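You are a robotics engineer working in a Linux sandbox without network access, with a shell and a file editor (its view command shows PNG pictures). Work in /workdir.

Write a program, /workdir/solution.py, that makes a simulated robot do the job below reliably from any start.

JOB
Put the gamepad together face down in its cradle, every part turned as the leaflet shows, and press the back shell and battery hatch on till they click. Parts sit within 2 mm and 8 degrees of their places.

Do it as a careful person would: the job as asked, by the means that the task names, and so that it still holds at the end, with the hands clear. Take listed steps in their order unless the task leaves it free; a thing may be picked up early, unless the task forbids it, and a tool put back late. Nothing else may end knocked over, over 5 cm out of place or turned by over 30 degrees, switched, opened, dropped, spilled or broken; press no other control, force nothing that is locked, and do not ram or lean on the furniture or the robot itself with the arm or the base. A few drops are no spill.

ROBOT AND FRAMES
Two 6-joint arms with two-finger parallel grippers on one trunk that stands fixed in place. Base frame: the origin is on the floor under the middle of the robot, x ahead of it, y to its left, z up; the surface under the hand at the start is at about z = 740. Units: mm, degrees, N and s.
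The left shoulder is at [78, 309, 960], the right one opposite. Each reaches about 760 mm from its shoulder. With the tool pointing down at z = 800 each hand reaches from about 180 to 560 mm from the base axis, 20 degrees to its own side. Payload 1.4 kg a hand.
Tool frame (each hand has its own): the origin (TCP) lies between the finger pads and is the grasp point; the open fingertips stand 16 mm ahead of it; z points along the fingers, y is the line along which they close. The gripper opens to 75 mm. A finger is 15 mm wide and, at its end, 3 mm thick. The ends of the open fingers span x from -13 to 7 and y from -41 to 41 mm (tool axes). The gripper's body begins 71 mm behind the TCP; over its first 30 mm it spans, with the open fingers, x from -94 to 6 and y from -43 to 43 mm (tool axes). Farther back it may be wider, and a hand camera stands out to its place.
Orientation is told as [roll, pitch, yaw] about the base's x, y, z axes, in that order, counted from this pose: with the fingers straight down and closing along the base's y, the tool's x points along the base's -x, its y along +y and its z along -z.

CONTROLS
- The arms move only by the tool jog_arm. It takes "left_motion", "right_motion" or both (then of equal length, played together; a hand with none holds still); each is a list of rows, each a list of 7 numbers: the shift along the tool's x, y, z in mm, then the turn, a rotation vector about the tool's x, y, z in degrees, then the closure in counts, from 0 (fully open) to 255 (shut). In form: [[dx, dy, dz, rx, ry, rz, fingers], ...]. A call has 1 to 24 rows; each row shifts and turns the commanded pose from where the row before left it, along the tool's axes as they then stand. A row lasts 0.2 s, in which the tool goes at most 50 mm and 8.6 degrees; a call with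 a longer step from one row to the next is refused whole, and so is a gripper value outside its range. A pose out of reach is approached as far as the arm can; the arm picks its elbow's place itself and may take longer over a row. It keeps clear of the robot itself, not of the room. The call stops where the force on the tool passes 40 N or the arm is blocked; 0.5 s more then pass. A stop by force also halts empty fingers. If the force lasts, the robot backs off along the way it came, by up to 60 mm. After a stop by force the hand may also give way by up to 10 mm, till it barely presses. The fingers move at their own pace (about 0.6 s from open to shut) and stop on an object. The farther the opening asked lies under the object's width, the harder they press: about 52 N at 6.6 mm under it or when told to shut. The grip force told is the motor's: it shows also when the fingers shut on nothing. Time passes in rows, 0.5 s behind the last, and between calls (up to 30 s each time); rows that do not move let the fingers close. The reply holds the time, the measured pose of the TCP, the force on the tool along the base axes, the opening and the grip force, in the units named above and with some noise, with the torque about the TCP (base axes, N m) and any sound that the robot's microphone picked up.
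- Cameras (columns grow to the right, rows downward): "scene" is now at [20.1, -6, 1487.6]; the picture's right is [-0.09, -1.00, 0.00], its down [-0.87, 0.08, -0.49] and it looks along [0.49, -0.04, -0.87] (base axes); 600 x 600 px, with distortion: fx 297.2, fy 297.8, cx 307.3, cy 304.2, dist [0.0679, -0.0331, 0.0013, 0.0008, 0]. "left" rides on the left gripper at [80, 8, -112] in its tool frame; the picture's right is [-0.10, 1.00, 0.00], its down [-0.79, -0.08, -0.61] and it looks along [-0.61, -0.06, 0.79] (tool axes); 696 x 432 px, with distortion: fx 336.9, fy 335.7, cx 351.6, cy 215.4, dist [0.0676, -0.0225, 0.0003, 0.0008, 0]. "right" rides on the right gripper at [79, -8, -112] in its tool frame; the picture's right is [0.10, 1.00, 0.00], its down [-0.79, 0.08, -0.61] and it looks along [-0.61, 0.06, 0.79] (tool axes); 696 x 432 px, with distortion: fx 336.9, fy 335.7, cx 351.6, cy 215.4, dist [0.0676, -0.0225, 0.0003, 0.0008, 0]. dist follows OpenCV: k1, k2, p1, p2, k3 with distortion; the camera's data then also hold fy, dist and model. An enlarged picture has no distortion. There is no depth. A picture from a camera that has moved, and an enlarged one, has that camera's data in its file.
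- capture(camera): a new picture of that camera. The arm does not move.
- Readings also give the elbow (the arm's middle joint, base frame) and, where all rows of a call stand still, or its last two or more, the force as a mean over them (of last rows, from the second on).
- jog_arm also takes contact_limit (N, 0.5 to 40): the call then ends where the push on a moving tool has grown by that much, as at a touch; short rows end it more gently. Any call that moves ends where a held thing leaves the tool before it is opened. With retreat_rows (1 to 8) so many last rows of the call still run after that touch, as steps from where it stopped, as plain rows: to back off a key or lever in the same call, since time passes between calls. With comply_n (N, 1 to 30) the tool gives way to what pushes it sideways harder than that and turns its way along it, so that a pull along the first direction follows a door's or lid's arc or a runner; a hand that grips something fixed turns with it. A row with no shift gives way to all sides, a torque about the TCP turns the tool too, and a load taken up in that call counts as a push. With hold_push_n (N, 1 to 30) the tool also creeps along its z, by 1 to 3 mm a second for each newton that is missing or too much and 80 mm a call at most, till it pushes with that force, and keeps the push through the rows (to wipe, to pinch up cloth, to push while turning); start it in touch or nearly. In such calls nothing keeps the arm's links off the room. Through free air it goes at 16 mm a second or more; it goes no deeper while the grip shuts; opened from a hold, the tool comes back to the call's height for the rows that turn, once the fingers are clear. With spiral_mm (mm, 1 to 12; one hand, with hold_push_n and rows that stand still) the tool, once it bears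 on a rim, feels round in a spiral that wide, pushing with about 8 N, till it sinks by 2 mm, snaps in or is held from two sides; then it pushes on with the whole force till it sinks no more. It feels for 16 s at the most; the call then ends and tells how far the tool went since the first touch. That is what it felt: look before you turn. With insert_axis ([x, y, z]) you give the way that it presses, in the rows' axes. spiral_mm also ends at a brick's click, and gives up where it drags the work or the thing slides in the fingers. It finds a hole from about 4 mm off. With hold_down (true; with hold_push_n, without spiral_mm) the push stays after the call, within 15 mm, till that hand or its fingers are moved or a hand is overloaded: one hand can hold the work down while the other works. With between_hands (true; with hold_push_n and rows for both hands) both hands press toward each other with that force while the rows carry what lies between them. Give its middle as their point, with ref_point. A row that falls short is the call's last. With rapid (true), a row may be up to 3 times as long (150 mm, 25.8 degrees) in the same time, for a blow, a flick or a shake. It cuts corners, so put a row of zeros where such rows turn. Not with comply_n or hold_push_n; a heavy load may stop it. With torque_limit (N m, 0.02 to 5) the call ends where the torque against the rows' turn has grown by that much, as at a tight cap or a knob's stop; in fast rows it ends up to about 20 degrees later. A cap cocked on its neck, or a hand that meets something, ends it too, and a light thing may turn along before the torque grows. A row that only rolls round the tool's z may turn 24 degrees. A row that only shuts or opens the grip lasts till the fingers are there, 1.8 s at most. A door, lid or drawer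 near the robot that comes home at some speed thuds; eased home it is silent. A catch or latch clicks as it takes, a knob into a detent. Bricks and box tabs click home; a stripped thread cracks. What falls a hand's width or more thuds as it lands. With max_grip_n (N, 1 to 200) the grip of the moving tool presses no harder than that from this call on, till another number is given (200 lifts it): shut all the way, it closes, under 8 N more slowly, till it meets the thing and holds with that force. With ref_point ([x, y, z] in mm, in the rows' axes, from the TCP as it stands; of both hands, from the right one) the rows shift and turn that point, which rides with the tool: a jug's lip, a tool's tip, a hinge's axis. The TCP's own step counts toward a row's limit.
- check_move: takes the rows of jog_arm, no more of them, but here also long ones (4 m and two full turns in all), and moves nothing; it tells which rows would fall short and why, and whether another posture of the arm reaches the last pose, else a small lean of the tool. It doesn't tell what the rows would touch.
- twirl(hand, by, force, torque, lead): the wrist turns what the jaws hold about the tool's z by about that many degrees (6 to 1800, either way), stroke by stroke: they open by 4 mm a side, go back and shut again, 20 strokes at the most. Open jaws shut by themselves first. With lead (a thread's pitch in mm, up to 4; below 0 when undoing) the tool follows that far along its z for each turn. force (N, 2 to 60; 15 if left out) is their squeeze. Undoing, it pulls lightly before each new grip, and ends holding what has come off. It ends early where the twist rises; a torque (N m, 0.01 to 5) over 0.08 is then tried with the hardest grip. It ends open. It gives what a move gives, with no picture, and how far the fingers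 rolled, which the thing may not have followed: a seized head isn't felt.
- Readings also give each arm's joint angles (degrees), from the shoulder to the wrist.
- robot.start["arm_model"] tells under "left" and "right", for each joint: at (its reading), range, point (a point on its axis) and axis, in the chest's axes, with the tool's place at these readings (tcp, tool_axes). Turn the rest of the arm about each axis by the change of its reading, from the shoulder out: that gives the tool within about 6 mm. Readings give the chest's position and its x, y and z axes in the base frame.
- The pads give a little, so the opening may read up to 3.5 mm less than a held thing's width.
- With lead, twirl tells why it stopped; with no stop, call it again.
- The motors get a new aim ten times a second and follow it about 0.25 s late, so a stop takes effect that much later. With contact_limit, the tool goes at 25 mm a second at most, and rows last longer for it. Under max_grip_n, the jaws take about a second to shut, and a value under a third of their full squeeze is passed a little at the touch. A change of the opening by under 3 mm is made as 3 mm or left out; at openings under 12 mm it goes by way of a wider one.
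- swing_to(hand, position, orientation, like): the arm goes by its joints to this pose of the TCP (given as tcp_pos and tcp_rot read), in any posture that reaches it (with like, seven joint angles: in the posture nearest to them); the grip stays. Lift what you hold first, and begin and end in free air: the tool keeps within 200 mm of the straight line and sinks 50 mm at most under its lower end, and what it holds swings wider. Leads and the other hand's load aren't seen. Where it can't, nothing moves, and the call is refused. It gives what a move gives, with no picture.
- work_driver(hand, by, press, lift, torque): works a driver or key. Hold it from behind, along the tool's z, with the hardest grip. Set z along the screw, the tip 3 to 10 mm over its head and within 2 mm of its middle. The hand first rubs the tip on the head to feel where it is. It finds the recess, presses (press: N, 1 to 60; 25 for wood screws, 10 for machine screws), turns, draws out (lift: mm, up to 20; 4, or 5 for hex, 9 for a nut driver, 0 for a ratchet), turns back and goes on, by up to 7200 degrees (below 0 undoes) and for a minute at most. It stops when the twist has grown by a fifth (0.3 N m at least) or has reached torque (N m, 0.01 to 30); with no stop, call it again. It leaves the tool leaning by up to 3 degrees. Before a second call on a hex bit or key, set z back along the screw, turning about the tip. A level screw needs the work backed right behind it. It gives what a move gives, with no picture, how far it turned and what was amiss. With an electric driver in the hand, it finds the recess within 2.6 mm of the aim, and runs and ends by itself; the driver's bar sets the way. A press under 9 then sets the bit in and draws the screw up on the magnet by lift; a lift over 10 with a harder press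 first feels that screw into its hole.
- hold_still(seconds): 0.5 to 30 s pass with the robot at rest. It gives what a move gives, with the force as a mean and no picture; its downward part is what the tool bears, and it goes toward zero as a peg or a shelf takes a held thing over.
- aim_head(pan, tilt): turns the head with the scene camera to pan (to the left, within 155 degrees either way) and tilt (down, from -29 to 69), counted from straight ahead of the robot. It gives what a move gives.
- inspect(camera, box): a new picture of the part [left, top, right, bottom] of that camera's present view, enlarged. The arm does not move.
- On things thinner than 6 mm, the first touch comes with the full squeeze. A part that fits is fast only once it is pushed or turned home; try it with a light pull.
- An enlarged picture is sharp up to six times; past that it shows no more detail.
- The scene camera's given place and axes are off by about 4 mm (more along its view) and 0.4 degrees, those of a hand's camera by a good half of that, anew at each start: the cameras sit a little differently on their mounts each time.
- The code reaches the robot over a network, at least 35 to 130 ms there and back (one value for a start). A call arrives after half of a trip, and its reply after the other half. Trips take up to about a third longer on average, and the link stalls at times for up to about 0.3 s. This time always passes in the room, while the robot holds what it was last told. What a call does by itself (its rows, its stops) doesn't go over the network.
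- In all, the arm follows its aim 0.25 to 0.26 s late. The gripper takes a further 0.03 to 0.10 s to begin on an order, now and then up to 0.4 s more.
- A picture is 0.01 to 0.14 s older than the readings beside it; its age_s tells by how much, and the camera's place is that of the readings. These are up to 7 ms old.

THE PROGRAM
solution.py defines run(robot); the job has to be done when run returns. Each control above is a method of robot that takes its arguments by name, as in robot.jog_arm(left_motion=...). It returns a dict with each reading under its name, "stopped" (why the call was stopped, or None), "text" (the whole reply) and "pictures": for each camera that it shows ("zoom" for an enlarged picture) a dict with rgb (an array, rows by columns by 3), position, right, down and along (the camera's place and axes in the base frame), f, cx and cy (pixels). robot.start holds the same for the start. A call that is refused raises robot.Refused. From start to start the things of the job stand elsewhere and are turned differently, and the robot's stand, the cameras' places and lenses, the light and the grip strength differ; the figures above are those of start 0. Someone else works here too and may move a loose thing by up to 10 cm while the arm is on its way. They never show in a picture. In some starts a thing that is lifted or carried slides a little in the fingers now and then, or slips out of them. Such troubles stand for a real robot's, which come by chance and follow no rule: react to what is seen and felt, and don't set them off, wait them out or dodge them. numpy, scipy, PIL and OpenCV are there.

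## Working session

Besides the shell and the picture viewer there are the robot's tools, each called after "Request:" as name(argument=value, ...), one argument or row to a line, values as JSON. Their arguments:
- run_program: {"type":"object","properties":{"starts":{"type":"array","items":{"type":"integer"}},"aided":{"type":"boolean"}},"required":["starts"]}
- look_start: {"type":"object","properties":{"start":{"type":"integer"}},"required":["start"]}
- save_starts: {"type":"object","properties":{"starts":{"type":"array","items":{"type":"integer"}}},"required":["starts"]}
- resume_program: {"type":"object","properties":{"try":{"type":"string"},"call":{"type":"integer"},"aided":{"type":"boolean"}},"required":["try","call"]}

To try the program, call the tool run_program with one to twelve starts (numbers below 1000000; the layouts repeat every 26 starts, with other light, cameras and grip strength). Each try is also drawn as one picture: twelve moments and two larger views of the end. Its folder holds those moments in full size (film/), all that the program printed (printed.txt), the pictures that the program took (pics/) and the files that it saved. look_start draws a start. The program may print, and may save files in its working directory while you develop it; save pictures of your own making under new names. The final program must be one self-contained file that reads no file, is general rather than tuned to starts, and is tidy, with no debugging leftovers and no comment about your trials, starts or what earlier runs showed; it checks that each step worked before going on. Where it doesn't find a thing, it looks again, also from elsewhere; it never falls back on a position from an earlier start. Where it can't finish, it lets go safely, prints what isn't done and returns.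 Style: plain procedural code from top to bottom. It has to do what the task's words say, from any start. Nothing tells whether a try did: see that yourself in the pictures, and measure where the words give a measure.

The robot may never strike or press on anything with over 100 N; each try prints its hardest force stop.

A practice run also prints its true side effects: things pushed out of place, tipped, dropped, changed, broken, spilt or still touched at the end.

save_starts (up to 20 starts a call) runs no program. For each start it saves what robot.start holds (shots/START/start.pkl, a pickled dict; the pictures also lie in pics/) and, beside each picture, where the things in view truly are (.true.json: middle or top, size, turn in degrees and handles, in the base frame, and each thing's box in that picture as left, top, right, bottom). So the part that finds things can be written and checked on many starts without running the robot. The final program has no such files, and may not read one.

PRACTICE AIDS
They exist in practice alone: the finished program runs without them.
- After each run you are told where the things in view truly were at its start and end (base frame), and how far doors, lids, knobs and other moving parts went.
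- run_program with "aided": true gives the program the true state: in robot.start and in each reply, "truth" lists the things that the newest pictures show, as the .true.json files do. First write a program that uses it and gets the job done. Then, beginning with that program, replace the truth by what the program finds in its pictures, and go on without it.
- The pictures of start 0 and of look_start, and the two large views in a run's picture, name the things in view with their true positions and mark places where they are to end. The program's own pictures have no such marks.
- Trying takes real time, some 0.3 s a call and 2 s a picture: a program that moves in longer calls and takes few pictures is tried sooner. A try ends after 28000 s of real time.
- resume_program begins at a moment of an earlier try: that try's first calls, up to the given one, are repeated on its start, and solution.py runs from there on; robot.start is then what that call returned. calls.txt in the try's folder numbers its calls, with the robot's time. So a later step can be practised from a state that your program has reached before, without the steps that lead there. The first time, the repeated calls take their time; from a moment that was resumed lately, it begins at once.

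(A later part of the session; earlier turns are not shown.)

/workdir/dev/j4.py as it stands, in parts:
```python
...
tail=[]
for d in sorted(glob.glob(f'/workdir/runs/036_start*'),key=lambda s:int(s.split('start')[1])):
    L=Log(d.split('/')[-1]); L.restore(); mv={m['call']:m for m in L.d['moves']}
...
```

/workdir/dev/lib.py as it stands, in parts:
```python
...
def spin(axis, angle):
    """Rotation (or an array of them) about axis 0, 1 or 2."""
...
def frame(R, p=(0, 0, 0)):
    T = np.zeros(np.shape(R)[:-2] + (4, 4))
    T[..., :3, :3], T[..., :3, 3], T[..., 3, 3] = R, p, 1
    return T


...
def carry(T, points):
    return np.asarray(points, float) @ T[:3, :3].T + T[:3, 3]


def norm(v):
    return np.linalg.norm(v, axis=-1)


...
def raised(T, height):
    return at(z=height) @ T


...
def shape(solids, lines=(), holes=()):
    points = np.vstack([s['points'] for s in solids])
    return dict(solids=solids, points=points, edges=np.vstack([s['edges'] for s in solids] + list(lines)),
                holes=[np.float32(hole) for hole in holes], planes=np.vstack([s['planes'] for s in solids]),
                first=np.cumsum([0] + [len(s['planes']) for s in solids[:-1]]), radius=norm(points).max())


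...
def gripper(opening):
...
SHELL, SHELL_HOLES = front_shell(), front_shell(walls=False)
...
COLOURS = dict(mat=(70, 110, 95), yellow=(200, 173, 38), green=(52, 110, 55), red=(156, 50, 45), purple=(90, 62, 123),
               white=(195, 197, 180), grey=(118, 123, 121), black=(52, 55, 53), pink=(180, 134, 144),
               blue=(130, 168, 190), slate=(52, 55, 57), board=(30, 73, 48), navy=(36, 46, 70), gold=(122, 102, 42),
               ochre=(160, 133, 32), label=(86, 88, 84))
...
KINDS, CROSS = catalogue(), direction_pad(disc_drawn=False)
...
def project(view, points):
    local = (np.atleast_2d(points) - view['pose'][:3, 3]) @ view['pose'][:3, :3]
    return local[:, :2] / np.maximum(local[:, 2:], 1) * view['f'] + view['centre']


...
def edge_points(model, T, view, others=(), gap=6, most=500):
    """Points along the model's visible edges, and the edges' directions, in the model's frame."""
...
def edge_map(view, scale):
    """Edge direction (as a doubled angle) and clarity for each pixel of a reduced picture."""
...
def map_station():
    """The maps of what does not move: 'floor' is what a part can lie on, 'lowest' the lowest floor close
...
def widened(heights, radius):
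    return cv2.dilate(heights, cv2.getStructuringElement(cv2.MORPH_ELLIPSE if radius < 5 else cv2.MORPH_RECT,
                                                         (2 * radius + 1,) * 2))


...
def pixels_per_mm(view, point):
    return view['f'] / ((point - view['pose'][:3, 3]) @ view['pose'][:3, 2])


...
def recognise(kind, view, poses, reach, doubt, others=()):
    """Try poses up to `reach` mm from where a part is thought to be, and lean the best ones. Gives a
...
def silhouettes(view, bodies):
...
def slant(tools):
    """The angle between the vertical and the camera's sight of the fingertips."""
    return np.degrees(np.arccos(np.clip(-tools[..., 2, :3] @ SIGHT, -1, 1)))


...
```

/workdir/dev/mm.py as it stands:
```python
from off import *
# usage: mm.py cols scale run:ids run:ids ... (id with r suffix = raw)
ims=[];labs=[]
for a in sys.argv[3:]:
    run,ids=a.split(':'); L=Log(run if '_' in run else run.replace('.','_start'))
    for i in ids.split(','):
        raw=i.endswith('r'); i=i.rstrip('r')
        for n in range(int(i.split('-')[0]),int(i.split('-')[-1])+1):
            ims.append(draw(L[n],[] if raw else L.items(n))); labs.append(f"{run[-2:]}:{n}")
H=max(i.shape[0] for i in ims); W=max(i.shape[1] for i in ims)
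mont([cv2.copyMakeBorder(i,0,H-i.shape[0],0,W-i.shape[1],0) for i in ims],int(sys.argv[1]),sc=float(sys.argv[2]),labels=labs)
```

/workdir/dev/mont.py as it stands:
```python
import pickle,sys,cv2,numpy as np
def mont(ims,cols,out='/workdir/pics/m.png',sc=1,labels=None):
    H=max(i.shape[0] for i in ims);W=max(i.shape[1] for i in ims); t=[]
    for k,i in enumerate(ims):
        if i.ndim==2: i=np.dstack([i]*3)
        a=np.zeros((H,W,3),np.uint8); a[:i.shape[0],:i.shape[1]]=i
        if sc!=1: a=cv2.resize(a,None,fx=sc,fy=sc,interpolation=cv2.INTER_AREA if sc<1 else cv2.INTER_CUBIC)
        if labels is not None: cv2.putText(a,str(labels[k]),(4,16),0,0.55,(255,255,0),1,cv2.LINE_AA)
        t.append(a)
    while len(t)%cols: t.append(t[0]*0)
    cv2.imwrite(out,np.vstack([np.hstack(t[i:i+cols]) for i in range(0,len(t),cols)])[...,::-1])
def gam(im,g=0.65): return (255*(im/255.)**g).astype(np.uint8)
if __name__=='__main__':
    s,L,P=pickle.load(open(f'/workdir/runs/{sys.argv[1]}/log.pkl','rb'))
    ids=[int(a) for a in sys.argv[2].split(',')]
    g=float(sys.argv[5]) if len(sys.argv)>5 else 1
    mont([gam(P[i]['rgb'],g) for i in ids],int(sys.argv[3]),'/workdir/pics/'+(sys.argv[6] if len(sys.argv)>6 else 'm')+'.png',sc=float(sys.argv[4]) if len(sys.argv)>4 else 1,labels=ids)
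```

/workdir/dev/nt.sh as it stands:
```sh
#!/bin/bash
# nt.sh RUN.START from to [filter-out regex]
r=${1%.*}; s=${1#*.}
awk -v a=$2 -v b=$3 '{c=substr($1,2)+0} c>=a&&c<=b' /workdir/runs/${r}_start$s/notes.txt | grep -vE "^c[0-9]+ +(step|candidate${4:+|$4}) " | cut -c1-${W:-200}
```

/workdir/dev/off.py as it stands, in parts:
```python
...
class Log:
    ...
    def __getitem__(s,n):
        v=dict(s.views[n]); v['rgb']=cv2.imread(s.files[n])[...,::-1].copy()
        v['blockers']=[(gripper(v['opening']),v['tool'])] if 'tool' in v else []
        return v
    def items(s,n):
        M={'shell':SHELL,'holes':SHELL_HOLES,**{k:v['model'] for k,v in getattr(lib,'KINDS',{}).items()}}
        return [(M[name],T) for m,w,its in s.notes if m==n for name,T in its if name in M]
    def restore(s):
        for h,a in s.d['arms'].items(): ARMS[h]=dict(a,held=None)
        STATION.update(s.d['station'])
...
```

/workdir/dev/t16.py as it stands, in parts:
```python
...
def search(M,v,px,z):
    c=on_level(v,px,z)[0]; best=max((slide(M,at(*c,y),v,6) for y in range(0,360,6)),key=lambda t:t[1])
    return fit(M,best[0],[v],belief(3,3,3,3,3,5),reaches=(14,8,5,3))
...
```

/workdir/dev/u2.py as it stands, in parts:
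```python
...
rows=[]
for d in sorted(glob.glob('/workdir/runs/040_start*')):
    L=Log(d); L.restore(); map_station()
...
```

```bash
cd /workdir; for s in 26 30 32; do echo == $s; sed -n '/STEP back/,/STEP cell/p' runs/040_start$s/notes.txt | grep -a " base \|examine\|press \|NOT DONE\|SEATED\|insert\|BLOCKED" | sed -E 's/ off=\[[^]]*\]//; s/q=.*//' | cut -c1-130 | awk '/base/{n++; if(n>6) next} /insert|BLOCK/{n=0} {print}' | head -48; done; sed -n '/STEP circuit/,/STEP back/p' runs/040_start32/notes.txt | grep -a " base "
```

```text
== 26
c741 examine back shell #218 score=0.56 T=[594.97 -307.49 750.04 -0.02 -0.13 43.87] up=[0 -0 1]
c744 examine back shell #219 score=0.47 T=[595.25 -307.18 749.97 0.01 0.02 43.87] up=[-0 0 1]
c753 insert back shell cost=1.62 lift=0.00 
c755 base #222 support=0.57 total=[2.06 -1.93 0.36 0.05 -0.05 -0.74]
c757 base #223 support=0.56 total=[2.58 -1.24 -0.39 -0.03 -0.12 -0.74]
c761 base #224 support=0.55 total=[3.42 -1.01 -0.02 0.07 0.02 -0.79]
c769 base #225 support=0.50 total=[2.77 -1.17 -1.67 0.05 -0.3 -0.79]
c769 BLOCKED beside=2.29 height=8.61
c770 NOT DONE
c778 examine back shell #227 score=0.51 T=[537.77 -270.53 750.02 -0.01 -0.18 -59.81] up=[0 0 1]
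c781 examine back shell #228 score=0.50 T=[535.89 -266.6 749.98 -0.02 -0.08 -60.65] up=[0 0 1]
c792 insert back shell cost=1.34 lift=0.00 
c794 base #231 support=0.59 total=[2.5 -1.34 -0.04 -0.01 -0.03 -0.77]
c796 base #232 support=0 total=[2.5 -1.34 0 0 0 -0.77]
c802 base #233 support=0.84 total=[2.61 -1 0.21 0.02 0.04 -0.78]
c812 base #234 support=0 total=[2.61 -1 0 0 -0 -0.78]
c815 press left cost=5.76 lift=3.70 
c826 NOT DONE
c828 examine back shell #235 score=0.64 T=[471.24 -32.3 772.09 0.12 0.85 -0.59] up=[-0.01 0 1]
c831 examine back shell #236 score=0.49 T=[469.54 -32.86 771.09 0.65 -0.54 0.15] up=[0.01 0.01 1]
c841 insert back shell cost=6.23 lift=0.00 
c843 base #239 support=0.48 total=[1.76 -1.77 0.43 -0.27 0.06 -0.66]
c845 base #240 support=0.45 total=[1.71 -2.09 0.23 -0.11 0 -0.6]
c847 base #241 support=0.63 total=[2.42 -1.97 1.3 -0.11 0.31 -0.56]
c854 base #242 support=0.63 total=[3.48 -2.55 1.06 -0.06 0.18 -0.5]
c857 press left cost=7.59 lift=3.70 
c867 NOT DONE
c869 examine back shell #243 score=0.63 T=[471.69 -33.81 773.36 -0.01 -0.76 -0.14] up=[0.01 -0 1]
c872 examine back shell #244 score=0.54 T=[471.15 -32.78 771.49 -0.56 -0.45 0.22] up=[0.01 -0.01 1]
c883 insert back shell cost=6.60 lift=0.00 
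c885 base #247 support=0.41 total=[3.44 -2.47 -0.06 -0.01 -0 -0.51]
c887 base #248 support=0.50 total=[2.88 -2.52 0.26 -0.02 0 -0.54]
c891 base #249 support=0.50 total=[2.89 -3.35 0.83 -0.1 0.12 -0.51]
c896 base #250 support=0.75 total=[3.1 -3.81 0.36 -0.04 0.05 -0.49]
c896 BLOCKED beside=0.66 height=4.49
c899 base #251 support=0.57 total=[3.13 -3.57 -0.21 0.01 -0.02 -0.5]
c905 base #252 support=0.47 total=[3.04 -3.77 0.22 -0.01 0.01 -0.49]
c910 base #253 support=0.51 total=[3.15 -3.97 0.21 -0.04 0.05 -0.48]
c910 BLOCKED beside=1.45 height=4.48
c913 base #254 support=0.42 total=[3.52 -4.42 0.21 0.01 0 -0.46]
c916 base #255 support=0.49 total=[3.27 -4.46 0.16 -0.03 0.01 -0.48]
c923 base #256 support=0.39 total=[3.38 -4.34 -0.18 0.04 -0.06 -0.48]
c923 BLOCKED beside=1.97 height=5.15
c926 base #257 support=0.64 total=[3.5 -4.74 0.38 -0.06 0.08 -0.46]
c932 base #258 support=0.41 total=[3.82 -5.37 0.48 -0.06 0.09 -0.43]
c941 base #259 support=0.54 total=[3.53 -4.98 -0.22 0.02 -0.04 -0.45]
c941 BLOCKED beside=1.60 height=5.40
c944 base #260 support=0.80 total=[3.45 -5.36 0.41 -0.05 0.06 -0.44]
== 30
c810 examine back shell #258 score=0.64 T=[578.94 -354.09 750.01 -0.14 -0.3 153.94] up=[-0 -0 1]
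c814 examine back shell #259 score=0.46 T=[580.09 -355.3 750.02 0.23 0.18 154.11] up=[0 0 1]
c824 NOT DONE
c836 examine back shell #263 score=0.60 T=[512.06 -332.24 750.12 -0.03 -0.07 15.16] up=[0 -0 1]
c839 examine back shell #264 score=0.57 T=[510.89 -332.22 750.01 -0.17 0.17 15.14] up=[-0 -0 1]
c847 insert back shell cost=1.13 lift=0.00 
c849 base #267 support=0.55 total=[0.03 -1 0.74 -0.28 0.11 0.56]
c851 base #268 support=0.62 total=[0.42 0.49 -0.13 0.11 0.01 0.38]
c853 base #269 support=0.57 total=[2.13 -1.06 0.36 0.06 0.06 0.4]
c863 base #270 support=0.44 total=[1.61 -1.56 -0.22 -0.02 -0.03 0.42]
c863 BLOCKED beside=1.54 height=1.63
c866 base #271 support=0.61 total=[2.51 -0.73 0.68 0.18 0.15 0.26]
c870 base #272 support=0.57 total=[2.77 -1.41 0.35 0.03 0.05 0.27]
c876 base #273 support=0.59 total=[1.34 0.4 0.43 0.01 0.2 0.2]
c876 BLOCKED beside=2.56 height=5.21
c879 base #274 support=0.64 total=[2.03 0.64 0.9 0.07 0.18 0.17]
c885 base #275 support=0.64 total=[2.92 0.83 0.77 0.07 0.16 0.14]
c895 base #276 support=0.62 total=[3.77 0.96 1.18 0.04 0.25 0.1]
c898 press right cost=1.76 lift=2.98 
c908 NOT DONE
c910 examine back shell #277 score=0.57 T=[465.17 -77.6 771.58 0.67 -1.72 -1.57] up=[0.03 0.01 1]
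c913 examine back shell #278 score=0.54 T=[463.75 -77.83 771.03 -0.1 -0.24 -2] up=[0 -0 1]
c925 insert back shell cost=5.26 lift=0.00 
c927 base #281 support=0.48 total=[4.11 1.02 -0.08 -0.02 -0.01 0.09]
c929 base #282 support=0.48 total=[3.93 0.88 -0.02 -0.01 -0.02 0.1]
c932 base #283 support=0.48 total=[2.43 -0.6 -0.55 -0.02 -0.09 0.21]
c939 base #284 support=0.69 total=[2.79 0.03 0.33 0.04 0.06 0.17]
c939 BLOCKED beside=0.64 height=4.98
c942 base #285 support=0.59 total=[2.59 -0.12 -0.05 0.03 0.02 0.17]
c948 base #286 support=0.62 total=[2.38 -0.53 -0.19 -0.02 -0.03 0.2]
c958 base #287 support=0.64 total=[2.49 0.09 0.41 0.04 0.07 0.17]
c958 BLOCKED beside=0.28 height=4.76
c961 base #288 support=0.56 total=[2.3 0.22 0.17 0.02 0.04 0.16]
c963 base #289 support=0.65 total=[1.31 -0.45 -0.08 0 -0.02 0.23]
c972 base #290 support=0.60 total=[1.5 0.3 0.46 0.05 0.08 0.2]
c972 BLOCKED beside=0.82 height=4.72
c975 base #291 support=0.72 total=[1.53 0.28 -0.02 -0.01 -0 0.2]
c976 base #292 support=0.72 total=[1.25 0.25 0.09 0.01 0.01 0.21]
c981 base #293 support=0 total=[1.25 0.25 0 0 -0 0.21]
c984 press right cost=4.70 lift=3.01 
c994 SEATED
== 32
c630 examine back shell #205 score=0.58 T=[533.3 -201.97 750.08 0.33 -0.05 -4.59] up=[0 0.01 1]
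c633 examine back shell #206 score=0.61 T=[532.96 -202.58 750.07 0.07 0.23 -4.59] up=[-0 0 1]
c644 insert back shell cost=1.26 lift=0.00 
c646 base #209 support=0.61 total=[2.35 0.71 0.28 -0.14 -0.11 -0.06]
c648 base #210 support=0.59 total=[2.37 0.94 0.3 0.02 0.06 -0.06]
c649 base #211 support=0.63 total=[2.52 0.99 0.26 -0.03 0.04 -0.02]
c654 base #212 support=0.60 total=[1.81 0.56 0.46 0.03 0.15 -0.02]
c657 press left cost=2.14 lift=2.98 
c667 NOT DONE
c669 examine back shell #213 score=0.65 T=[421.72 26.7 771.22 0.44 -0.43 -0.51] up=[0.01 0.01 1]
c672 examine back shell #214 score=0.56 T=[421.24 26.66 769.52 0.44 0.29 -0.64] up=[-0.01 0.01 1]
c683 insert back shell cost=4.90 lift=0.00 
c685 base #217 support=0.57 total=[1.9 -1.36 0.49 0.02 0.12 0.03]
c687 base #218 support=0.57 total=[2.24 -1.08 0.76 -0.02 0.16 0.05]
c689 base #219 support=0.56 total=[3.61 -1.55 0.74 0.02 0.13 0.05]
c699 base #220 support=0.60 total=[3.9 -2.33 0.15 0.02 0.08 0.09]
c699 BLOCKED beside=0.60 height=6.34
c702 base #221 support=0.55 total=[3.91 -2.39 -0.18 0.1 -0.01 0.03]
c708 base #222 support=0.55 total=[1.76 -3.46 -0.76 0.04 -0.08 0.04]
c718 base #223 support=0.57 total=[-0.23 -4.2 0.73 0.02 0.21 0.04]
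c718 BLOCKED beside=3.23 height=2.48
c721 base #224 support=0.55 total=[1.15 -1.85 0.45 0.19 0.11 -0.13]
c727 base #225 support=0.63 total=[2.77 -1.72 1.29 0.06 0.23 -0.2]
c737 base #226 support=0.46 total=[3.86 -1.62 0.45 0.02 0.05 -0.21]
c737 BLOCKED beside=1.57 height=3.26
c740 base #227 support=0.56 total=[3.55 -1.72 -0.14 0.02 -0.04 -0.23]
c746 base #228 support=0.58 total=[2.81 -1.9 0.79 -0 0.15 -0.28]
c752 base #229 support=0.59 total=[3.67 -3 0.71 -0.01 0.13 -0.23]
c755 press left cost=3.01 lift=3.12 
c766 NOT DONE
c768 examine back shell #230 score=0.63 T=[423.85 21.6 772.97 0.24 -1.31 -0.65] up=[0.02 0 1]
c771 examine back shell #231 score=0.55 T=[423.84 21.84 769 -1.88 -0.78 0.03] up=[0.01 -0.03 1]
c787 insert back shell cost=4.89 lift=0.00 
c789 base #234 support=0.47 total=[3.39 -2.79 -0.07 0.02 -0.03 -0.25]
c791 base #235 support=0.58 total=[3.77 -3.03 0.02 0 0.01 -0.23]
c797 base #236 support=0 total=[3.77 -3.03 0 0 -0 -0.23]
c807 base #237 support=0 total=[3.77 -3.03 0 0 -0 -0.23]
c807 BLOCKED beside=0.84 height=3.27
c810 base #238 support=0.57 total=[4.61 -3.65 0.1 0 0.02 -0.17]
c816 base #239 support=0.43 total=[4.07 -3.57 0.15 -0.03 0.02 -0.2]
c821 base #240 support=0.69 total=[4.02 -3.71 0.12 -0.01 0.02 -0.2]
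c821 BLOCKED beside=1.33 height=5.25
c824 base #241 support=0.44 total=[4 -4.04 0.22 -0.02 0.04 -0.19]
c827 base #242 support=0.49 total=[3.98 -3.57 -0.25 0.04 -0.05 -0.2]
c832 base #243 support=0.50 total=[4.15 -3.57 -0.09 0.03 -0.03 -0.2]
c832 BLOCKED beside=2.60 height=5.68
c835 base #244 support=0.46 total=[4.43 -3.88 0.1 -0 0.02 -0.18]
c841 base #245 support=0.45 total=[4.08 -3.44 -0.18 0.02 -0.04 -0.21]
c616 base #200 support=0.64 off=[0.33 0.18 0.93 0.13 -0.2 -0.05] total=[0.5 -0.21 0.93 0.13 -0.2 -0.11]
c618 base #201 support=0.63 off=[-0.18 -0.41 -0.11 0.02 -0.11 -0.05] total=[0.32 -0.62 -0.11 0.02 -0.11 -0.16]
c621 base #202 support=0.64 off=[0.39 0 0.55 -0.06 -0.11 0.03] total=[0.7 -0.62 0.55 -0.06 -0.11 -0.13]
c624 base #203 support=0.62 off=[-0.01 -0.09 -0.33 -0.12 -0.08 -0.02] total=[0.69 -0.7 -0.33 -0.12 -0.08 -0.15]
c628 base #204 support=0.63 off=[0.2 0.51 0.99 0.06 -0.14 0] total=[0.89 -0.2 0.99 0.06 -0.14 -0.15]
```

```bash
cd /workdir/dev; python3 mm.py 3 0.75 040.32:208,209,210,211,212,213
```

```text
(no output)
```

View /workdir/pics/m.png

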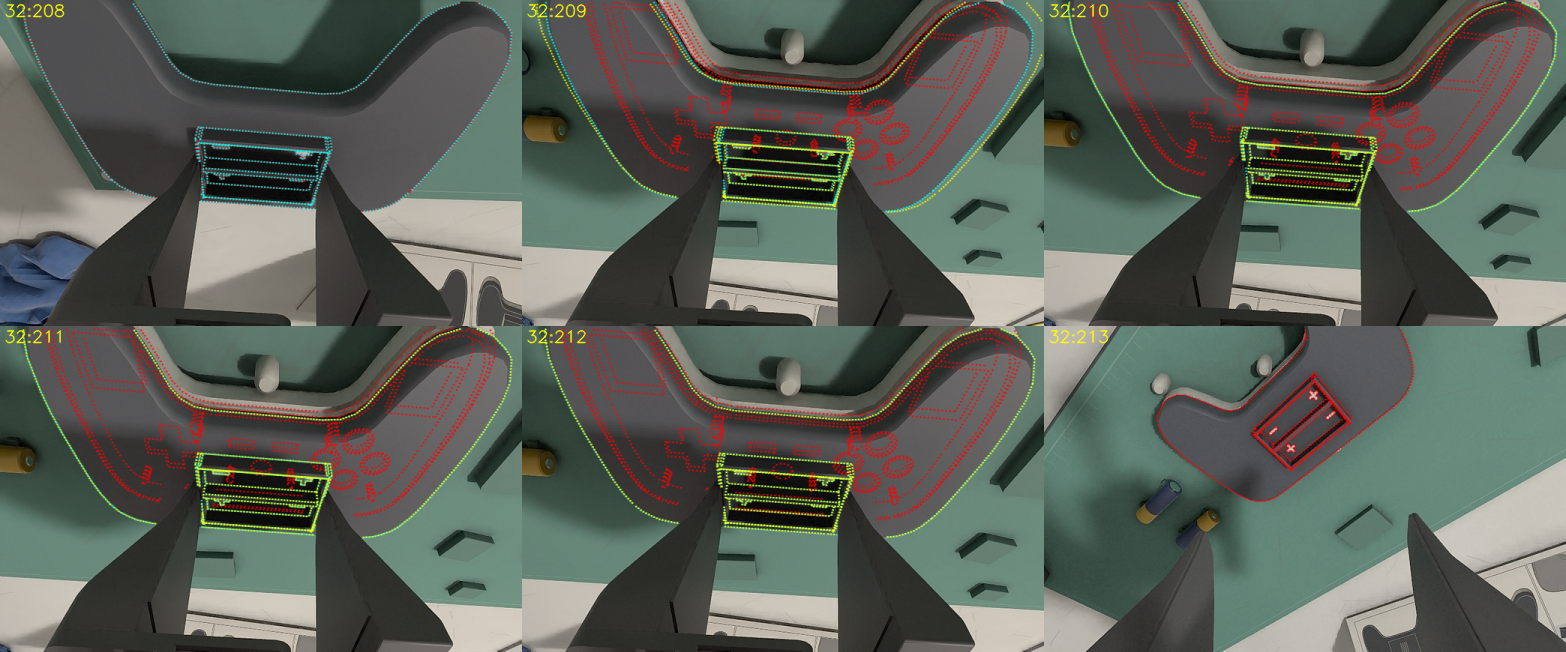

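```bash
cd /workdir/dev; cat > u3.py <<'EOF'
from off import *
import collections
G=collections.defaultdict(list)
for d in sorted(glob.glob('/workdir/runs/040_start*'))[1:7]:
    L=Log(d); L.restore(); 
    byview=collections.defaultdict(dict)
    for n,w,its in L.notes: byview[n][w[0]]=its
    for n,e in byview.items():
        if 'base' in e and 'held' in e:
            v=dict(L.views[n]); v['blockers']=[(gripper(v['opening']),v['tool'])]
            bn,B=e['base'][0]; hn,H=e['held'][0]; model=SHELL if bn=='shell' else KINDS[bn]['model']
            a=len(edge_points(model,B,v,[(KINDS[hn]['model'],H)])[0]); b=len(edge_points(model,B,v)[0])
            G[hn].append(a/max(b,1))
            if hn=='back shell' and (H-B)[2,3]>18:
                out=[]
                for up in (15,25,40):
                    v2=dict(v,pose=raised(v['pose'],up),blockers=[(gripper(v['opening']),raised(v['tool'],up))],f=v['f']*0.8)
                    out.append(len(edge_points(model,B,v2,[(KINDS[hn]['model'],raised(H,up))])[0])/len(edge_points(model,B,v2)[0]))
                print(d[-2:],n,'slant',round(slant(v['tool'])),'h',round((H-B)[2,3]-9),round(a/b,2),np.array(out))
for k,v in G.items(): print(k,len(v),np.percentile(v,[0,5,50,95,100]))
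EOF
python3 u3.py
```

```text
26 222 slant 52 h 13 0.24 [0.39 0.49 0.62]
26 224 slant 53 h 10 0.23 [0.42 0.49 0.62]
26 231 slant 42 h 14 0.04 [0.06 0.05 0.05]
26 239 slant 53 h 12 0.28 [0.46 0.53 0.67]
26 247 slant 53 h 13 0.04 [0.1  0.11 0.07]
26 271 slant 52 h 16 0.27 [0.45 0.51 0.64]
27 207 slant 37 h 12 0.15 [0.3  0.35 0.42]
28 245 slant 42 h 16 0.04 [0.04 0.04 0.04]
29 234 slant 53 h 15 0.05 [0.09 0.06 0.04]
30 267 slant 42 h 13 0.2 [0.34 0.4  0.51]
30 271 slant 43 h 10 0.17 [0.33 0.38 0.49]
30 272 slant 43 h 10 0.21 [0.34 0.41 0.51]
30 281 slant 42 h 14 0.04 [0.05 0.05 0.04]
30 282 slant 42 h 10 0.05 [0.06 0.06 0.06]
30 283 slant 42 h 11 0.06 [0.07 0.07 0.07]
30 285 slant 43 h 10 0.06 [0.07 0.06 0.06]
30 288 slant 43 h 12 0.07 [0.08 0.08 0.07]
30 289 slant 42 h 12 0.06 [0.07 0.07 0.07]
31 209 slant 42 h 10 0.16 [0.34 0.41 0.5 ]
yellow button 24 [0.84 0.85 0.89 0.95 0.97]
green button 24 [0.85 0.85 0.88 0.93 0.95]
red button 24 [0.85 0.86 0.88 0.9  0.93]
purple button 36 [0.85 0.87 0.89 0.89 0.91]
menu button 60 [0.89 0.9  0.94 0.97 0.98]
white button 24 [0.85 0.86 0.94 0.97 0.97]
direction pad 24 [0.69 0.71 0.78 0.82 0.84]
shoulder button 48 [0.78 0.83 0.91 0.98 1.  ]
large pad 51 [0.48 0.51 0.68 0.87 0.89]
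small pad 24 [0.66 0.67 0.72 0.74 0.75]
motor 54 [0.79 0.85 0.9  0.93 0.93]
circuit board 27 [0.28 0.3  0.35 0.75 0.79]
back shell 74 [0.   0.01 0.04 0.24 0.28]
cell 59 [0.53 0.6  0.69 0.85 0.86]
hatch 24 [0.07 0.09 0.21 0.47 0.48]
```

```bash
cd /workdir; python3 - <<'EOF'
import glob,re,numpy as np
np.set_printoptions(precision=1,suppress=True,linewidth=200)
for f in sorted(glob.glob('runs/040_start*/notes.txt'))[1:]:
    t=open(f).read(); t=t[:t.index('STEP back')]; rows=[]
    for l in t.splitlines():
        w=l.split()
        if w[1]=='plan': hand='L' if ' left ' in l else 'R'
        if w[1]=='insert': rows.append((hand,w[2][:3],[]))
        if w[1]=='base' and rows and rows[-1][2] is not None: last=np.array(re.search(r'total=\[(.*)\]',l).group(1).split(),float)
        if w[1]=='observed': rows[-1][2].append(last)
    print(f[9:16],' '.join(f"{h}{n}({np.mean(v,0)[0]:.1f},{np.mean(v,0)[1]:.1f})" for h,n,v in rows if len(v)>2))
    print('      within-insert sd',np.mean([np.std(v,0) for h,n,v in rows if len(v)>2],0), 'first-last',np.std([v[0]-v[-1] for h,n,v in rows if len(v)>2],0))
EOF
```

```text
Traceback (most recent call last):
  File "<stdin>", line 7, in <module>
IndexError: list index out of range
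```

```bash
cd /workdir; cat > dev/u4.py <<'EOF'
import glob,re,numpy as np,sys
np.set_printoptions(precision=1,suppress=True,linewidth=200)
for f in sorted(glob.glob(f'/workdir/runs/{sys.argv[1]}_start*/notes.txt')):
    t=open(f).read()
    if 'STEP back' not in t: continue
    t=t[:t.index('STEP back')]; rows=[]
    for l in t.splitlines():
        w=l.split()+['']
        if w[1]=='plan': hand='L' if ' left ' in l else 'R'
        if w[1]=='insert': rows.append((hand,w[2][:3],[]))
        if w[1]=='base': last=np.array(re.search(r'total=\[(.*)\]',l).group(1).split(),float)
        if w[1]=='observed': rows[-1][2].append(last)
    print(f[18:25],' '.join(f"{h}{n}({np.mean(v,0)[0]:.1f},{np.mean(v,0)[1]:.1f})" for h,n,v in rows if len(v)>2))
    print('      within-insert sd',np.mean([np.std(v,0) for h,n,v in rows if len(v)>2],0), 'first-last',np.std([v[0]-v[-1] for h,n,v in rows if len(v)>2],0))
EOF
python3 dev/u4.py 040
```

```text
start26 Lyel(-0.1,-0.3) Lgre(-0.2,0.1) Lred(0.3,-0.1) Lpur(0.5,0.7) Rmen(0.1,0.7) Lmen(0.1,-0.2) Rwhi(-0.0,0.3) Ldir(-0.1,-0.5) Lsho(0.1,0.1) Rsho(-0.3,0.3) Llar(-0.2,0.3) Llar(-0.3,0.1) Rsma(-0.2,0.9) Rmot(0.2,0.6) Rmot(-0.6,0.6) Rcir(0.1,0.1)
      within-insert sd [0.2 0.2 0.4 0.  0.  0. ] first-last [0.4 0.4 0.4 0.1 0.1 0.1]
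start27 Lyel(0.2,-0.4) Lgre(-0.2,-1.0) Lred(0.5,-0.0) Lpur(0.4,-0.4) Lmen(0.3,-0.2) Lmen(0.5,0.2) Lwhi(0.1,-0.1) Ldir(0.4,0.5) Lsho(0.7,0.7) Lsho(0.1,0.4) Llar(0.2,-0.0) Llar(-0.0,0.3) Lsma(0.1,0.2) Rmot(-0.4,1.0) Rmot(-0.1,0.8) Rcir(-0.1,0.6)
      within-insert sd [0.2 0.2 0.3 0.  0.  0. ] first-last [0.4 0.4 0.5 0.  0.1 0.1]
start28 Lyel(0.5,-0.1) Lgre(-0.6,-0.1) Lred(-0.1,-0.2) Lpur(-0.0,-0.2) Lmen(0.7,-0.6) Lmen(-0.0,-0.7) Lwhi(0.2,-0.8) Ldir(0.1,-0.8) Lsho(-0.2,-0.4) Lsho(0.5,-0.7) Llar(0.1,-0.6) Llar(0.3,-0.7) Lsma(0.0,-0.6) Rmot(0.9,-0.1) Rmot(0.1,-0.4) Lcir(0.6,-0.9)
      within-insert sd [0.2 0.2 0.4 0.  0.  0. ] first-last [0.3 0.3 0.5 0.1 0.  0.1]
start29 Lyel(-0.1,-0.3) Lgre(-0.1,-0.4) Lred(-0.5,-0.4) Lpur(-0.3,-0.1) Lmen(1.0,-0.3) Lmen(0.2,-0.4) Lwhi(-0.2,0.6) Ldir(-0.3,-0.0) Lsho(0.3,-0.3) Rsho(-0.1,-0.0) Llar(-0.7,0.1) Llar(-0.5,0.2) Rsma(0.0,-0.5) Rmot(0.5,-0.5) Rmot(0.0,-0.5) Rcir(-0.1,0.0)
      within-insert sd [0.2 0.2 0.4 0.1 0.  0. ] first-last [0.5 0.3 0.4 0.1 0.1 0.1]
start30 Ryel(-0.4,-0.0) Rgre(-0.2,0.4) Rred(-0.3,-0.2) Rpur(-0.6,0.5) Lmen(-0.4,-0.3) Rmen(-0.1,-0.3) Rwhi(-0.1,-0.7) Rdir(-0.2,0.2) Rsho(-0.8,0.2) Rsho(-0.4,0.1) Llar(-0.6,-0.3) Rlar(0.2,-0.5) Rsma(-0.0,-0.2) Rmot(0.1,-0.2) Rmot(0.1,0.3) Rcir(-0.1,0.0)
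      within-insert sd [0.2 0.2 0.3 0.  0.  0. ] first-last [0.4 0.5 0.3 0.1 0.1 0.1]
start31 Lyel(0.3,-0.0) Lgre(-0.0,0.2) Lred(-0.1,-0.2) Lpur(0.1,-0.0) Lmen(0.3,0.2) Lmen(0.6,-0.2) Lwhi(-0.4,0.6) Ldir(0.6,0.5) Lsho(1.0,-0.1) Lsho(0.7,-0.2) Llar(-0.1,-0.3) Llar(-0.2,-0.1) Lsma(0.1,0.1) Rmot(-0.5,-0.2) Rmot(-0.2,0.2) Lcir(1.1,-0.4)
      within-insert sd [0.2 0.1 0.3 0.  0.  0. ] first-last [0.3 0.3 0.4 0.1 0.1 0.1]
start32 Lyel(0.6,-0.1) Lgre(0.5,0.2) Lred(0.1,-0.1) Lpur(0.1,0.0) Lmen(0.4,-0.4) Lmen(0.4,-0.5) Lwhi(0.2,0.1) Ldir(0.4,0.4) Lsho(0.8,-0.5) Lsho(0.5,-0.5) Llar(0.4,0.1) Llar(0.6,-0.3) Lsma(0.3,-0.6) Lmot(-0.0,-0.2) Rmot(0.7,0.0) Rcir(0.6,-0.5)
      within-insert sd [0.2 0.2 0.4 0.  0.  0. ] first-last [0.4 0.5 0.5 0.1 0.1 0.1]
start39 Ryel(0.3,0.2) Lgre(-0.2,0.2) Rred(-0.0,0.1) Rpur(-0.2,-0.1) Rmen(0.3,0.3) Lmen(0.4,0.4) Lwhi(0.3,0.7) Ldir(0.6,0.8) Rsho(0.4,0.7) Rsho(-0.2,0.4) Llar(0.5,0.8) Llar(0.3,0.6) Lsma(-0.1,0.5) Rmot(0.5,0.4) Rmot(0.2,0.3) Rcir(0.2,0.8)
      within-insert sd [0.2 0.2 0.3 0.  0.  0. ] first-last [0.4 0.4 0.4 0.1 0.1 0.1]
start40 Ryel(-0.3,0.2) Lgre(0.5,-0.2) Lred(0.2,-0.1) Lred(-0.1,-0.0) Lred(-0.3,0.0) Lpur(-0.4,-0.4) Lmen(0.2,-0.1) Lmen(0.1,-0.3) Lwhi(0.0,0.4) Rdir(0.4,-0.4) Rsho(0.4,0.0) Rsho(0.2,-0.1) Llar(0.3,0.5) Llar(0.2,0.3) Lsma(0.0,-0.7) Rmot(0.3,-0.4) Rmot(0.5,-0.9) Rcir(0.5,-0.8)
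      within-insert sd [0.2 0.2 0.3 0.  0.  0. ] first-last [0.4 0.4 0.3 0.  0.1 0.1]
start49 Lyel(0.2,0.0) Lgre(0.3,0.1) Lred(0.1,-0.3) Lpur(0.2,-0.1) Lmen(1.0,0.2) Lmen(1.0,-0.0) Lwhi(0.6,0.0) Ldir(0.4,0.3) Lsho(0.5,-0.4) Lsho(1.0,-0.5) Llar(0.6,0.1) Llar(0.2,0.0) Lsma(0.6,0.1) Lmot(-0.1,0.0) Rmot(0.2,0.2) Lcir(0.3,-0.2)
      within-insert sd [0.2 0.2 0.4 0.  0.  0. ] first-last [0.5 0.3 0.4 0.1 0.1 0.1]
start50 Lyel(-0.1,0.0) Lgre(-0.7,-0.1) Rred(-0.7,0.2) Rpur(-0.7,-0.2) Lmen(-0.3,0.4) Rmen(0.5,-0.3) Lwhi(-0.7,-0.2) Rdir(-0.2,-0.2) Rsho(1.3,-0.8) Rsho(1.0,-0.7) Llar(-0.4,0.0) Rlar(0.1,0.2) Rsma(0.1,0.1) Lmot(-0.5,-0.4) Rmot(-0.2,0.5) Rcir(-0.0,0.0)
      within-insert sd [0.2 0.2 0.5 0.  0.  0.1] first-last [0.4 0.5 0.7 0.1 0.1 0.2]
```

```bash
cd /workdir; sed -n '/STEP red/,/STEP purple/p' runs/040_start40/notes.txt | grep -a "examine\|plan\|closed\|TROUBLE\|tumbled\|put down\|NOT\|SEAT\|insert" | sed -E 's/ q=\[[^]]*\]//; s/ off=\[[^]]*\]//' | cut -c1-150 | head -70; for a in "28 255 275" "32 291 310" "39 317 340" "50 750 770"; do set -- $a; echo == $1; W=170 dev/nt.sh 040.$1 $2 $3 'step|base|flat|candid' 2>/dev/null| head -12; done
```

```text
c121 examine red button #50 score=0.59 T=[223.67 219.4 747.05 0 0 12.58] up=[-0 0 1]
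c121 plan red button left True cost=2.10 pick=0.80 lift=2.06 width=13.20 lean=[15 -0]
c124 examine red button #51 score=0.55 T=[224.78 220.19 747.28 -4.27 -0.44 12.38] up=[-0 -0.07 1]
c124 plan red button left True cost=2.38 pick=0.67 lift=2.50 width=13.20 lean=[15.86 -1.12]
c130 closed 9.20 13.20 force=28.10
c133 TROUBLE the fingers did not close on the red button
c139   tumbled score=0.49 other=0.38
c139 examine red button #53 score=0.49 T=[222.86 218.53 747.14 0.5 1.37 20.07] up=[-0.02 0.01 1]
c139 plan red button left True cost=2.64 pick=0.93 lift=2.50 width=13.20 lean=[20.72 1.26]
c142   tumbled score=0.49 other=0.49
c142 examine red button #54 score=0.49 T=[224.07 218.46 747.17 1.01 -1.85 16.69] up=[0.03 0.01 1]
c142 plan red button left True cost=2.97 pick=1.26 lift=2.50 width=13.20 lean=[18.09 -0.88]
c148 closed 9.60 13.20 force=7.40
c151 TROUBLE the fingers did not close on the red button
c157 examine red button #56 score=0.60 T=[222.73 220.27 747.1 0.77 0.45 12.01] up=[-0.01 0.01 1]
c157 plan red button left True cost=3.53 pick=1.18 lift=2.50 width=13.20 lean=[25.37 0.81]
c160 examine red button #57 score=0.74 T=[224.61 218.76 747.39 -2.95 -5.7 24.38] up=[0.09 -0.07 0.99]
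c160 plan red button left True cost=4.12 pick=0.95 lift=2.50 width=13.20 lean=[24.17 -2.65]
c166 closed 9.20 13.20 force=21.60
c169 TROUBLE the fingers did not close on the red button
c174 examine red button #59 score=0.55 T=[221.11 217.37 747.25 -0.06 -3.6 29.58] up=[0.06 -0.02 1]
c174 plan red button left True cost=4.56 pick=1.39 lift=2.50 width=13.20 lean=[26.88 1.74]
c177 examine red button #60 score=0.77 T=[222.87 218.13 747.28 -1.38 -3.86 27.03] up=[0.06 -0.04 1]
c177 plan red button left True cost=4.22 pick=1.05 lift=2.50 width=13.20 lean=[26.03 0.83]
c183 closed 12.00 13.20 force=14.50
c185 insert red button cost=2.72 lift=3.74 slant=1.60
c269 NOT DONE
c269 put down cost=6.94 pose=[279.3 216.98 757.05 0 0 -60] lift=0.30 tilt=0
c281   tumbled score=0.45 other=0.45
c281 examine red button #83 score=0.45 T=[277.73 214.44 757.15 1.44 -0.85 0.31] up=[0.01 0.03 1]
c281 plan red button left True cost=1.49 pick=0.71 lift=1.12 width=13.20 lean=[3.32 -0.02]
c284   tumbled score=0.39 other=0.41
c284 examine red button #84 score=0.39 T=[277.16 214.49 757.22 2.43 -1.69 2.44] up=[0.03 0.04 1]
c284 plan red button left True cost=1.64 pick=0.72 lift=1.61 width=13.20 lean=[7.06 -0.31]
c294 closed 12.40 13.20 force=14.40
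c296 insert red button cost=1.30 lift=1.70 slant=21.07
c374 NOT DONE
c374 put down cost=7.02 pose=[429.43 -2.93 757.05 0 0 0] lift=0.30 tilt=0
c383   tumbled score=0.45 other=0.45
c383 examine red button #107 score=0.45 T=[432.04 -2.74 757.09 0.68 -0.16 -10.95] up=[0 0.01 1]
c383 plan red button right True cost=2.22 pick=1.51 lift=0.60 width=13.20 lean=[-0.27 -0.64]
c389   tumbled score=0.37 other=0.46
c389 examine red button #108 score=0.46 T=[434.69 -2.44 757.01 179.97 -2.02 0.02] up=[0 0 -1]
c389 plan red button left False cost=29.92 pick=8.84 lift=3.17 width=13.20 lean=[-50.02 0.01]
c394   tumbled score=0.38 other=0.38
c394 examine red button #109 score=0.38 T=[434.3 -0.2 756.99 179.37 14.96 0.01] up=[0 0 -1]
c394 plan red button left False cost=29.76 pick=7.04 lift=3.12 width=13.20 lean=[-45.01 0.01]
c401 closed 13.60 13.20 force=11.10
c403 NOT DONE
c403 put down cost=23.66 pose=[389.3 227.05 756.6 0 -132.71 121.61] lift=0.84 tilt=-5
c414 examine red button #113 score=0.55 T=[386.9 228.07 756.61 89.56 10.1 10.1] up=[-0 1 0]
c414 plan red button left False cost=16.52 pick=2.15 lift=0.20 width=13.20 lean=[29.98 -0]
c418 examine red button #114 score=0.63 T=[386.43 228.21 756.6 89.57 10.5 10.5] up=[0 1 -0]
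c418 plan red button left False cost=15.93 pick=1.56 lift=0.30 width=13.20 lean=[30.02 0.01]
c426 closed 12.00 13.20 force=14.20
c428 NOT DONE
c428 put down cost=14.44 pose=[389.3 227.05 757.05 4.97 0.65 14.98] lift=0.57 tilt=5
c437 examine red button #118 score=0.52 T=[387.96 227.2 757.05 -0.01 0.01 6.51] up=[-0 -0 1]
c437 plan red button left True cost=2.37 pick=1.13 lift=1.42 width=13.20 lean=[-9.98 -0]
c440 examine red button #119 score=0.55 T=[388.86 227.62 757.06 -0.01 0.01 14.08] up=[-0 -0 1]
c440 plan red button left True cost=2.36 pick=1.13 lift=1.42 width=13.20 lean=[-9.99 -0]
c449 closed 12.00 13.20 force=15.90
c451 insert red button cost=1.64 lift=1.66 slant=42.95
c474 SEAT red button #126 score=0.61 free=0.63 free_off=[-0.64 -0.37 0.24 -0.66 3 9.43]
c474 SEATED
== 28
c255 SEAT menu button #85 score=0.78 off=[0.21 -0.12 0 -0 -0.14 -0.72] free=0.80 free_off=[0.33 -0.09 0.13 -0.22 -2.01 -0.88]
c255 SEATED
c255 STEP menu button
c257 examine menu button #86 score=0.73 off=[-0.9 -0.62 -0.02 0.3 -0.03 0.26] T=[459.21 354.01 756.1 -0.01 0.01 22.9] up=[-0 -0 1]
c257 plan menu button left True cost=1.78 pick=1.21 lift=0.70 width=9.00 q=[1.32 41.06 98.68 36.9 90.48 69.92] lean=[-0 -0.01]
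c260 examine menu button #87 score=0.68 off=[1.82 -0.52 -0 -0 0 -0.11] T=[461.03 353.48 756.1 -0.01 0.02 22.79] up=[-0 -0 1]
c260 plan menu button left True cost=1.22 pick=0.66 lift=0.70 width=9.00 q=[1.24 41.37 98.11 37.17 90.49 69.94] lean=[-0 -0.02]
c266 before closing #88 off=[-0.6 -0.41 -1.36 -0.04 0.3 -0.19] gap=20.90
c267 closed 0.00 9.00 force=13.40
c270 TROUBLE the fingers did not close on the menu button
== 32
c291 SEAT white button #94 score=0.50 off=[0.33 -0.29 0.01 -0.03 -0.02 0.04] free=0.51 free_off=[-0.01 -0.31 0.47 -0.78 -0.94 -10.35]
c291 SEATED
c291 STEP direction pad
c293   tumbled score=0.48 other=0.48
c293 examine direction pad #95 score=0.48 off=[-0.22 -1.19 -0.08 -0.08 0.36 -11.77] T=[570.06 311.29 757 0.01 -0.02 42.77] up=[0 -0 1]
c293 plan direction pad left True cost=3.80 pick=1.95 lift=2.10 width=31.00 q=[0.49 54.88 72.69 34.83 82.5 -25.18] lean=[-20.03 0.01]
c296   tumbled score=0.38 other=0.42
c296 examine direction pad #96 score=0.42 off=[1.57 1.58 0.15 0.31 -0.61 20.62] T=[571.63 312.86 757.15 0.08 -0.74 63.4] up=[0.01 -0.01 1]
c296 plan direction pad left True cost=3.61 pick=1.76 lift=2.10 width=31.00 q=[0.34 55.2 72.06 35.6 80.4 -30.67] lean=[-20.7 0.06]
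c300 before closing #97 off=[-0.09 0.12 1.25 -0.02 -0.25 0.2] gap=42.00
c301 closed 0.20 31.00 force=0.10
c304 TROUBLE the fingers did not close on the direction pad
== 39
c317 SEAT white button #103 score=0.57 off=[0.39 -0.25 0.01 0 -0.05 0.08] free=0.57 free_off=[0.92 -0.27 -0.38 -0.12 -2 3.17]
c317 SEATED
c317 STEP direction pad
c319 examine direction pad #104 score=0.65 off=[-3.99 -2.82 -0.07 -0.21 0.24 -20.77] T=[592.86 209.75 757 0 -0 48.37] up=[0 0 1]
c319 plan direction pad left True cost=6.94 pick=2.18 lift=2.10 width=31.00 q=[-10.73 60.79 61.36 37.29 85.79 -9.07] lean=[-20 0]
c322 examine direction pad #105 score=0.61 off=[2.64 0.81 0.12 -0 -0.6 0.76] T=[595.5 210.56 757.12 -0.26 -0.57 49.13] up=[0.01 -0.01 1]
c322 plan direction pad left True cost=6.85 pick=2.08 lift=2.10 width=31.00 q=[-10.65 60.8 61.42 36.68 85.46 -9.68] lean=[-20.6 -0.04]
c333 before closing #106 off=[2.27 -0.59 2.98 0.06 -0.6 -1.17] gap=41.90
c333 TROUBLE the fingers met something on their way to the direction pad
c338 examine direction pad #107 score=0.61 off=[-1.52 -0.29 -0.1 0.02 0.58 -1.7] T=[593.98 210.27 757.02 0 -0.03 47.43] up=[0 -0 1]
c338 plan direction pad left True cost=7.53 pick=2.63 lift=2.39 width=31.00 q=[-8.97 56.3 71.18 27.54 98.28 21.17] lean=[-25.02 0.02]
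== 50
c750 SEAT small pad #209 score=0.78 off=[-0.61 0.04 0.03 0.22 0.06 -0.03] free=0.79 free_off=[-0.58 -0.22 0.31 0.09 0.07 -0.02]
c750 SEATED
c750 STEP motor
c752 examine motor #210 score=0.67 off=[0.66 -2.08 -0.02 -0.23 0.06 0.32] T=[515.6 -287.03 757.96 0.03 0.06 123.68] up=[-0 0 1]
c752 plan motor right False cost=12.01 pick=1.29 lift=0.00 width=18.00 q=[-3.91 55.28 72.14 49.54 87.6 50.2] lean=[-0 -0.05]
c755 examine motor #211 score=0.66 off=[0.62 -1.01 0.02 -0.02 -0.05 -0.34] T=[516.22 -288.04 757.98 -0.04 0.04 123.35] up=[-0 0 1]
c755 plan motor right False cost=11.50 pick=0.79 lift=0.00 width=18.00 q=[-4.04 55.32 72.04 49.54 87.61 50.4] lean=[-0.05 -0.02]
c761 before closing #212 off=[0.47 0.04 0.99 -0.04 -0.09 -0.04] gap=31.50
c762 closed 0.00 18.00 force=42.50
c765 TROUBLE the fingers did not close on the motor
c770   tumbled score=0.03 other=0.03
c770 examine motor #213 score=0.03 off=[-12.67 -3.34 0.63 88.91 -34.29 49.44] T=[503.55 -291.38 758.61 -15.71 124.14 -122.07] up=[0.06 -1 -0.02]
```

```bash
cd /workdir/dev; cat > u5.py <<'EOF'
from off import *
import collections
def explained(model,T,view):
    near=np.zeros(view['rgb'].shape[:2],np.uint8)
    u,v=np.int32(project(view,carry(T,edge_points(model,T,view,gap=1.5,most=2000)[0]))).T
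    near[v,u]=1
    near=widened(near,int(0.35*pixels_per_mm(view,T[:3,3]))+2)>0
    s=(norm(edge_map(view,1))-0.15).clip(0)
    inside=silhouettes(view,[(model,T)])>0
    return s[near].sum()/max(s[near|inside].sum(),1e-6)
G=collections.defaultdict(list)
for d in sorted(glob.glob('/workdir/runs/040_start*'))+sorted(glob.glob('/workdir/runs/036_start*')):
    L=Log(d); L.restore(); map_station()
    for n,w,its in L.notes:
        if w[0]=='examine' and KINDS[w[1]]['model']['radius']<20 and not w[1].startswith(('sh','mot')):
            kind=KINDS[w[1]]; T=its[0][1]; view=L[n]
            if abs(T[2,2])<0.95: continue
            if T[2,2]<0: T=T@frame(spin(0,180))
            s1,P1=recognise(kind,view,[T],3,3); s2,P2=recognise(kind,view,[T@frame(spin(0,180))],3,3)
            if max(s1,s2)<0.3: continue
            e1,e2=explained(kind['model'],P1,view),explained(kind['model'],P2,view)
            key='button' if w[1].split()[0] in COLOURS else w[1]
            r=s1/max(s2,.01); G[key].append((r,r*np.sqrt(e1/e2),r*e1/e2))
            if r*np.sqrt(e1/e2)<1.15 or r<1.15: print(d[-11:],n,w[1][:6],'was',round(its[0][1][2,2]),np.array([s1,s2,e1,e2]),np.array(G[key][-1]),flush=True)
for k,v in G.items(): print(k,len(v),np.median(v,0))
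EOF
timeout 570 python3 u5.py
```

```text
040_start27 42 green  was -1 [0.25 0.47 0.48 0.69] [0.53 0.44 0.37]
040_start27 43 green  was -1 [0.23 0.44 0.38 0.56] [0.53 0.44 0.36]
040_start27 57 red bu was 1 [0.67 0.51 0.59 0.83] [1.33 1.12 0.94]
040_start28 42 green  was 1 [0.64 0.5  0.7  0.94] [1.29 1.11 0.96]
040_start28 71 menu b was 1 [0.55 0.38 0.46 0.86] [1.45 1.06 0.77]
040_start30 83 red bu was 1 [0.7  0.54 0.75 0.99] [1.3  1.14 1.  ]
040_start30 93 purple was 1 [0.44 0.33 0.67 0.95] [1.35 1.14 0.96]
040_start30 101 menu b was 1 [0.58 0.55 0.57 0.55] [1.05 1.08 1.1 ]
040_start40 42 green  was 1 [0.71 0.55 0.64 0.91] [1.29 1.09 0.91]
040_start40 50 red bu was 1 [0.59 0.59 0.45 0.72] [1.01 0.8  0.63]
040_start40 51 red bu was 1 [0.56 0.54 0.46 0.7 ] [1.05 0.85 0.69]
040_start40 53 red bu was 1 [0.48 0.49 0.4  0.67] [0.99 0.76 0.58]
040_start40 54 red bu was 1 [0.5  0.38 0.51 0.78] [1.29 1.04 0.83]
040_start40 56 red bu was 1 [0.59 0.58 0.46 0.73] [1.01 0.79 0.63]
040_start40 57 red bu was 1 [0.74 0.63 0.55 0.72] [1.17 1.02 0.89]
040_start40 59 red bu was 1 [0.55 0.5  0.43 0.66] [1.11 0.89 0.72]
040_start40 60 red bu was 1 [0.77 0.62 0.57 0.76] [1.23 1.06 0.91]
040_start40 83 red bu was 1 [0.45 0.42 0.44 0.65] [1.08 0.89 0.74]
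040_start40 84 red bu was 1 [0.39 0.41 0.49 0.65] [0.94 0.82 0.71]
040_start40 107 red bu was 1 [0.46 0.44 0.52 0.76] [1.04 0.86 0.71]
040_start40 108 red bu was -1 [0.39 0.46 0.49 0.68] [0.85 0.72 0.61]
040_start40 109 red bu was -1 [0.16 0.37 0.45 0.72] [0.42 0.34 0.27]
040_start49 117 menu b was 1 [0.61 0.55 0.74 0.59] [1.12 1.25 1.39]
036_start13 77 red bu was 1 [0.63 0.48 0.72 0.98] [1.31 1.13 0.97]
036_start14 42 green  was 1 [0.74 0.57 0.72 0.95] [1.31 1.14 0.99]
036_start14 50 red bu was 1 [0.53 0.57 0.45 0.69] [0.92 0.75 0.6 ]
036_start14 51 red bu was 1 [0.42 0.51 0.38 0.62] [0.83 0.65 0.51]
036_start14 52 red bu was 1 [0.53 0.56 0.46 0.68] [0.95 0.77 0.63]
036_start14 53 red bu was 1 [0.52 0.56 0.45 0.69] [0.92 0.74 0.6 ]
036_start14 54 red bu was 1 [0.46 0.51 0.4  0.61] [0.9  0.73 0.59]
036_start14 55 red bu was 1 [0.52 0.55 0.46 0.69] [0.96 0.78 0.63]
036_start14 56 red bu was 1 [0.55 0.57 0.45 0.73] [0.96 0.76 0.6 ]
036_start14 57 red bu was 1 [0.48 0.51 0.41 0.68] [0.93 0.72 0.56]
036_start14 58 red bu was 1 [0.54 0.55 0.46 0.68] [0.98 0.8  0.66]
036_start14 59 red bu was 1 [0.53 0.56 0.45 0.68] [0.95 0.77 0.63]
036_start14 60 red bu was 1 [0.45 0.51 0.4  0.63] [0.89 0.71 0.57]
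036_start14 61 red bu was 1 [0.54 0.56 0.45 0.69] [0.97 0.78 0.63]
036_start14 62 red bu was 1 [0.49 0.55 0.43 0.69] [0.9  0.71 0.56]
036_start14 63 red bu was 1 [0.45 0.5  0.4  0.62] [0.89 0.71 0.57]
036_start14 64 red bu was 1 [0.5  0.56 0.44 0.69] [0.9  0.72 0.57]
036_start14 65 red bu was 1 [0.51 0.55 0.45 0.68] [0.93 0.75 0.61]
036_start14 66 red bu was 1 [0.46 0.51 0.46 0.62] [0.91 0.79 0.68]
036_start14 67 red bu was 1 [0.42 0.52 0.45 0.69] [0.8  0.65 0.52]
036_start16 43 green  was -1 [0.61 0.67 0.48 0.76] [0.91 0.72 0.57]
036_start16 58 green  was -1 [0.47 0.55 0.4  0.69] [0.85 0.65 0.5 ]
036_start16 59 green  was -1 [0.26 0.42 0.45 0.55] [0.61 0.55 0.5 ]
036_start18 83 menu b was 1 [0.32 0.26 0.4  0.72] [1.27 0.95 0.71]
036_start21 41 green  was 1 [0.68 0.52 0.7  0.91] [1.31 1.14 1.  ]
036_start21 67 red bu was 1 [0.66 0.5  0.63 0.83] [1.31 1.14 0.99]
button 282 [1.57 1.42 1.28]
menu button 111 [1.58 1.58 1.61]
direction pad 53 [1.77 1.62 1.42]
```

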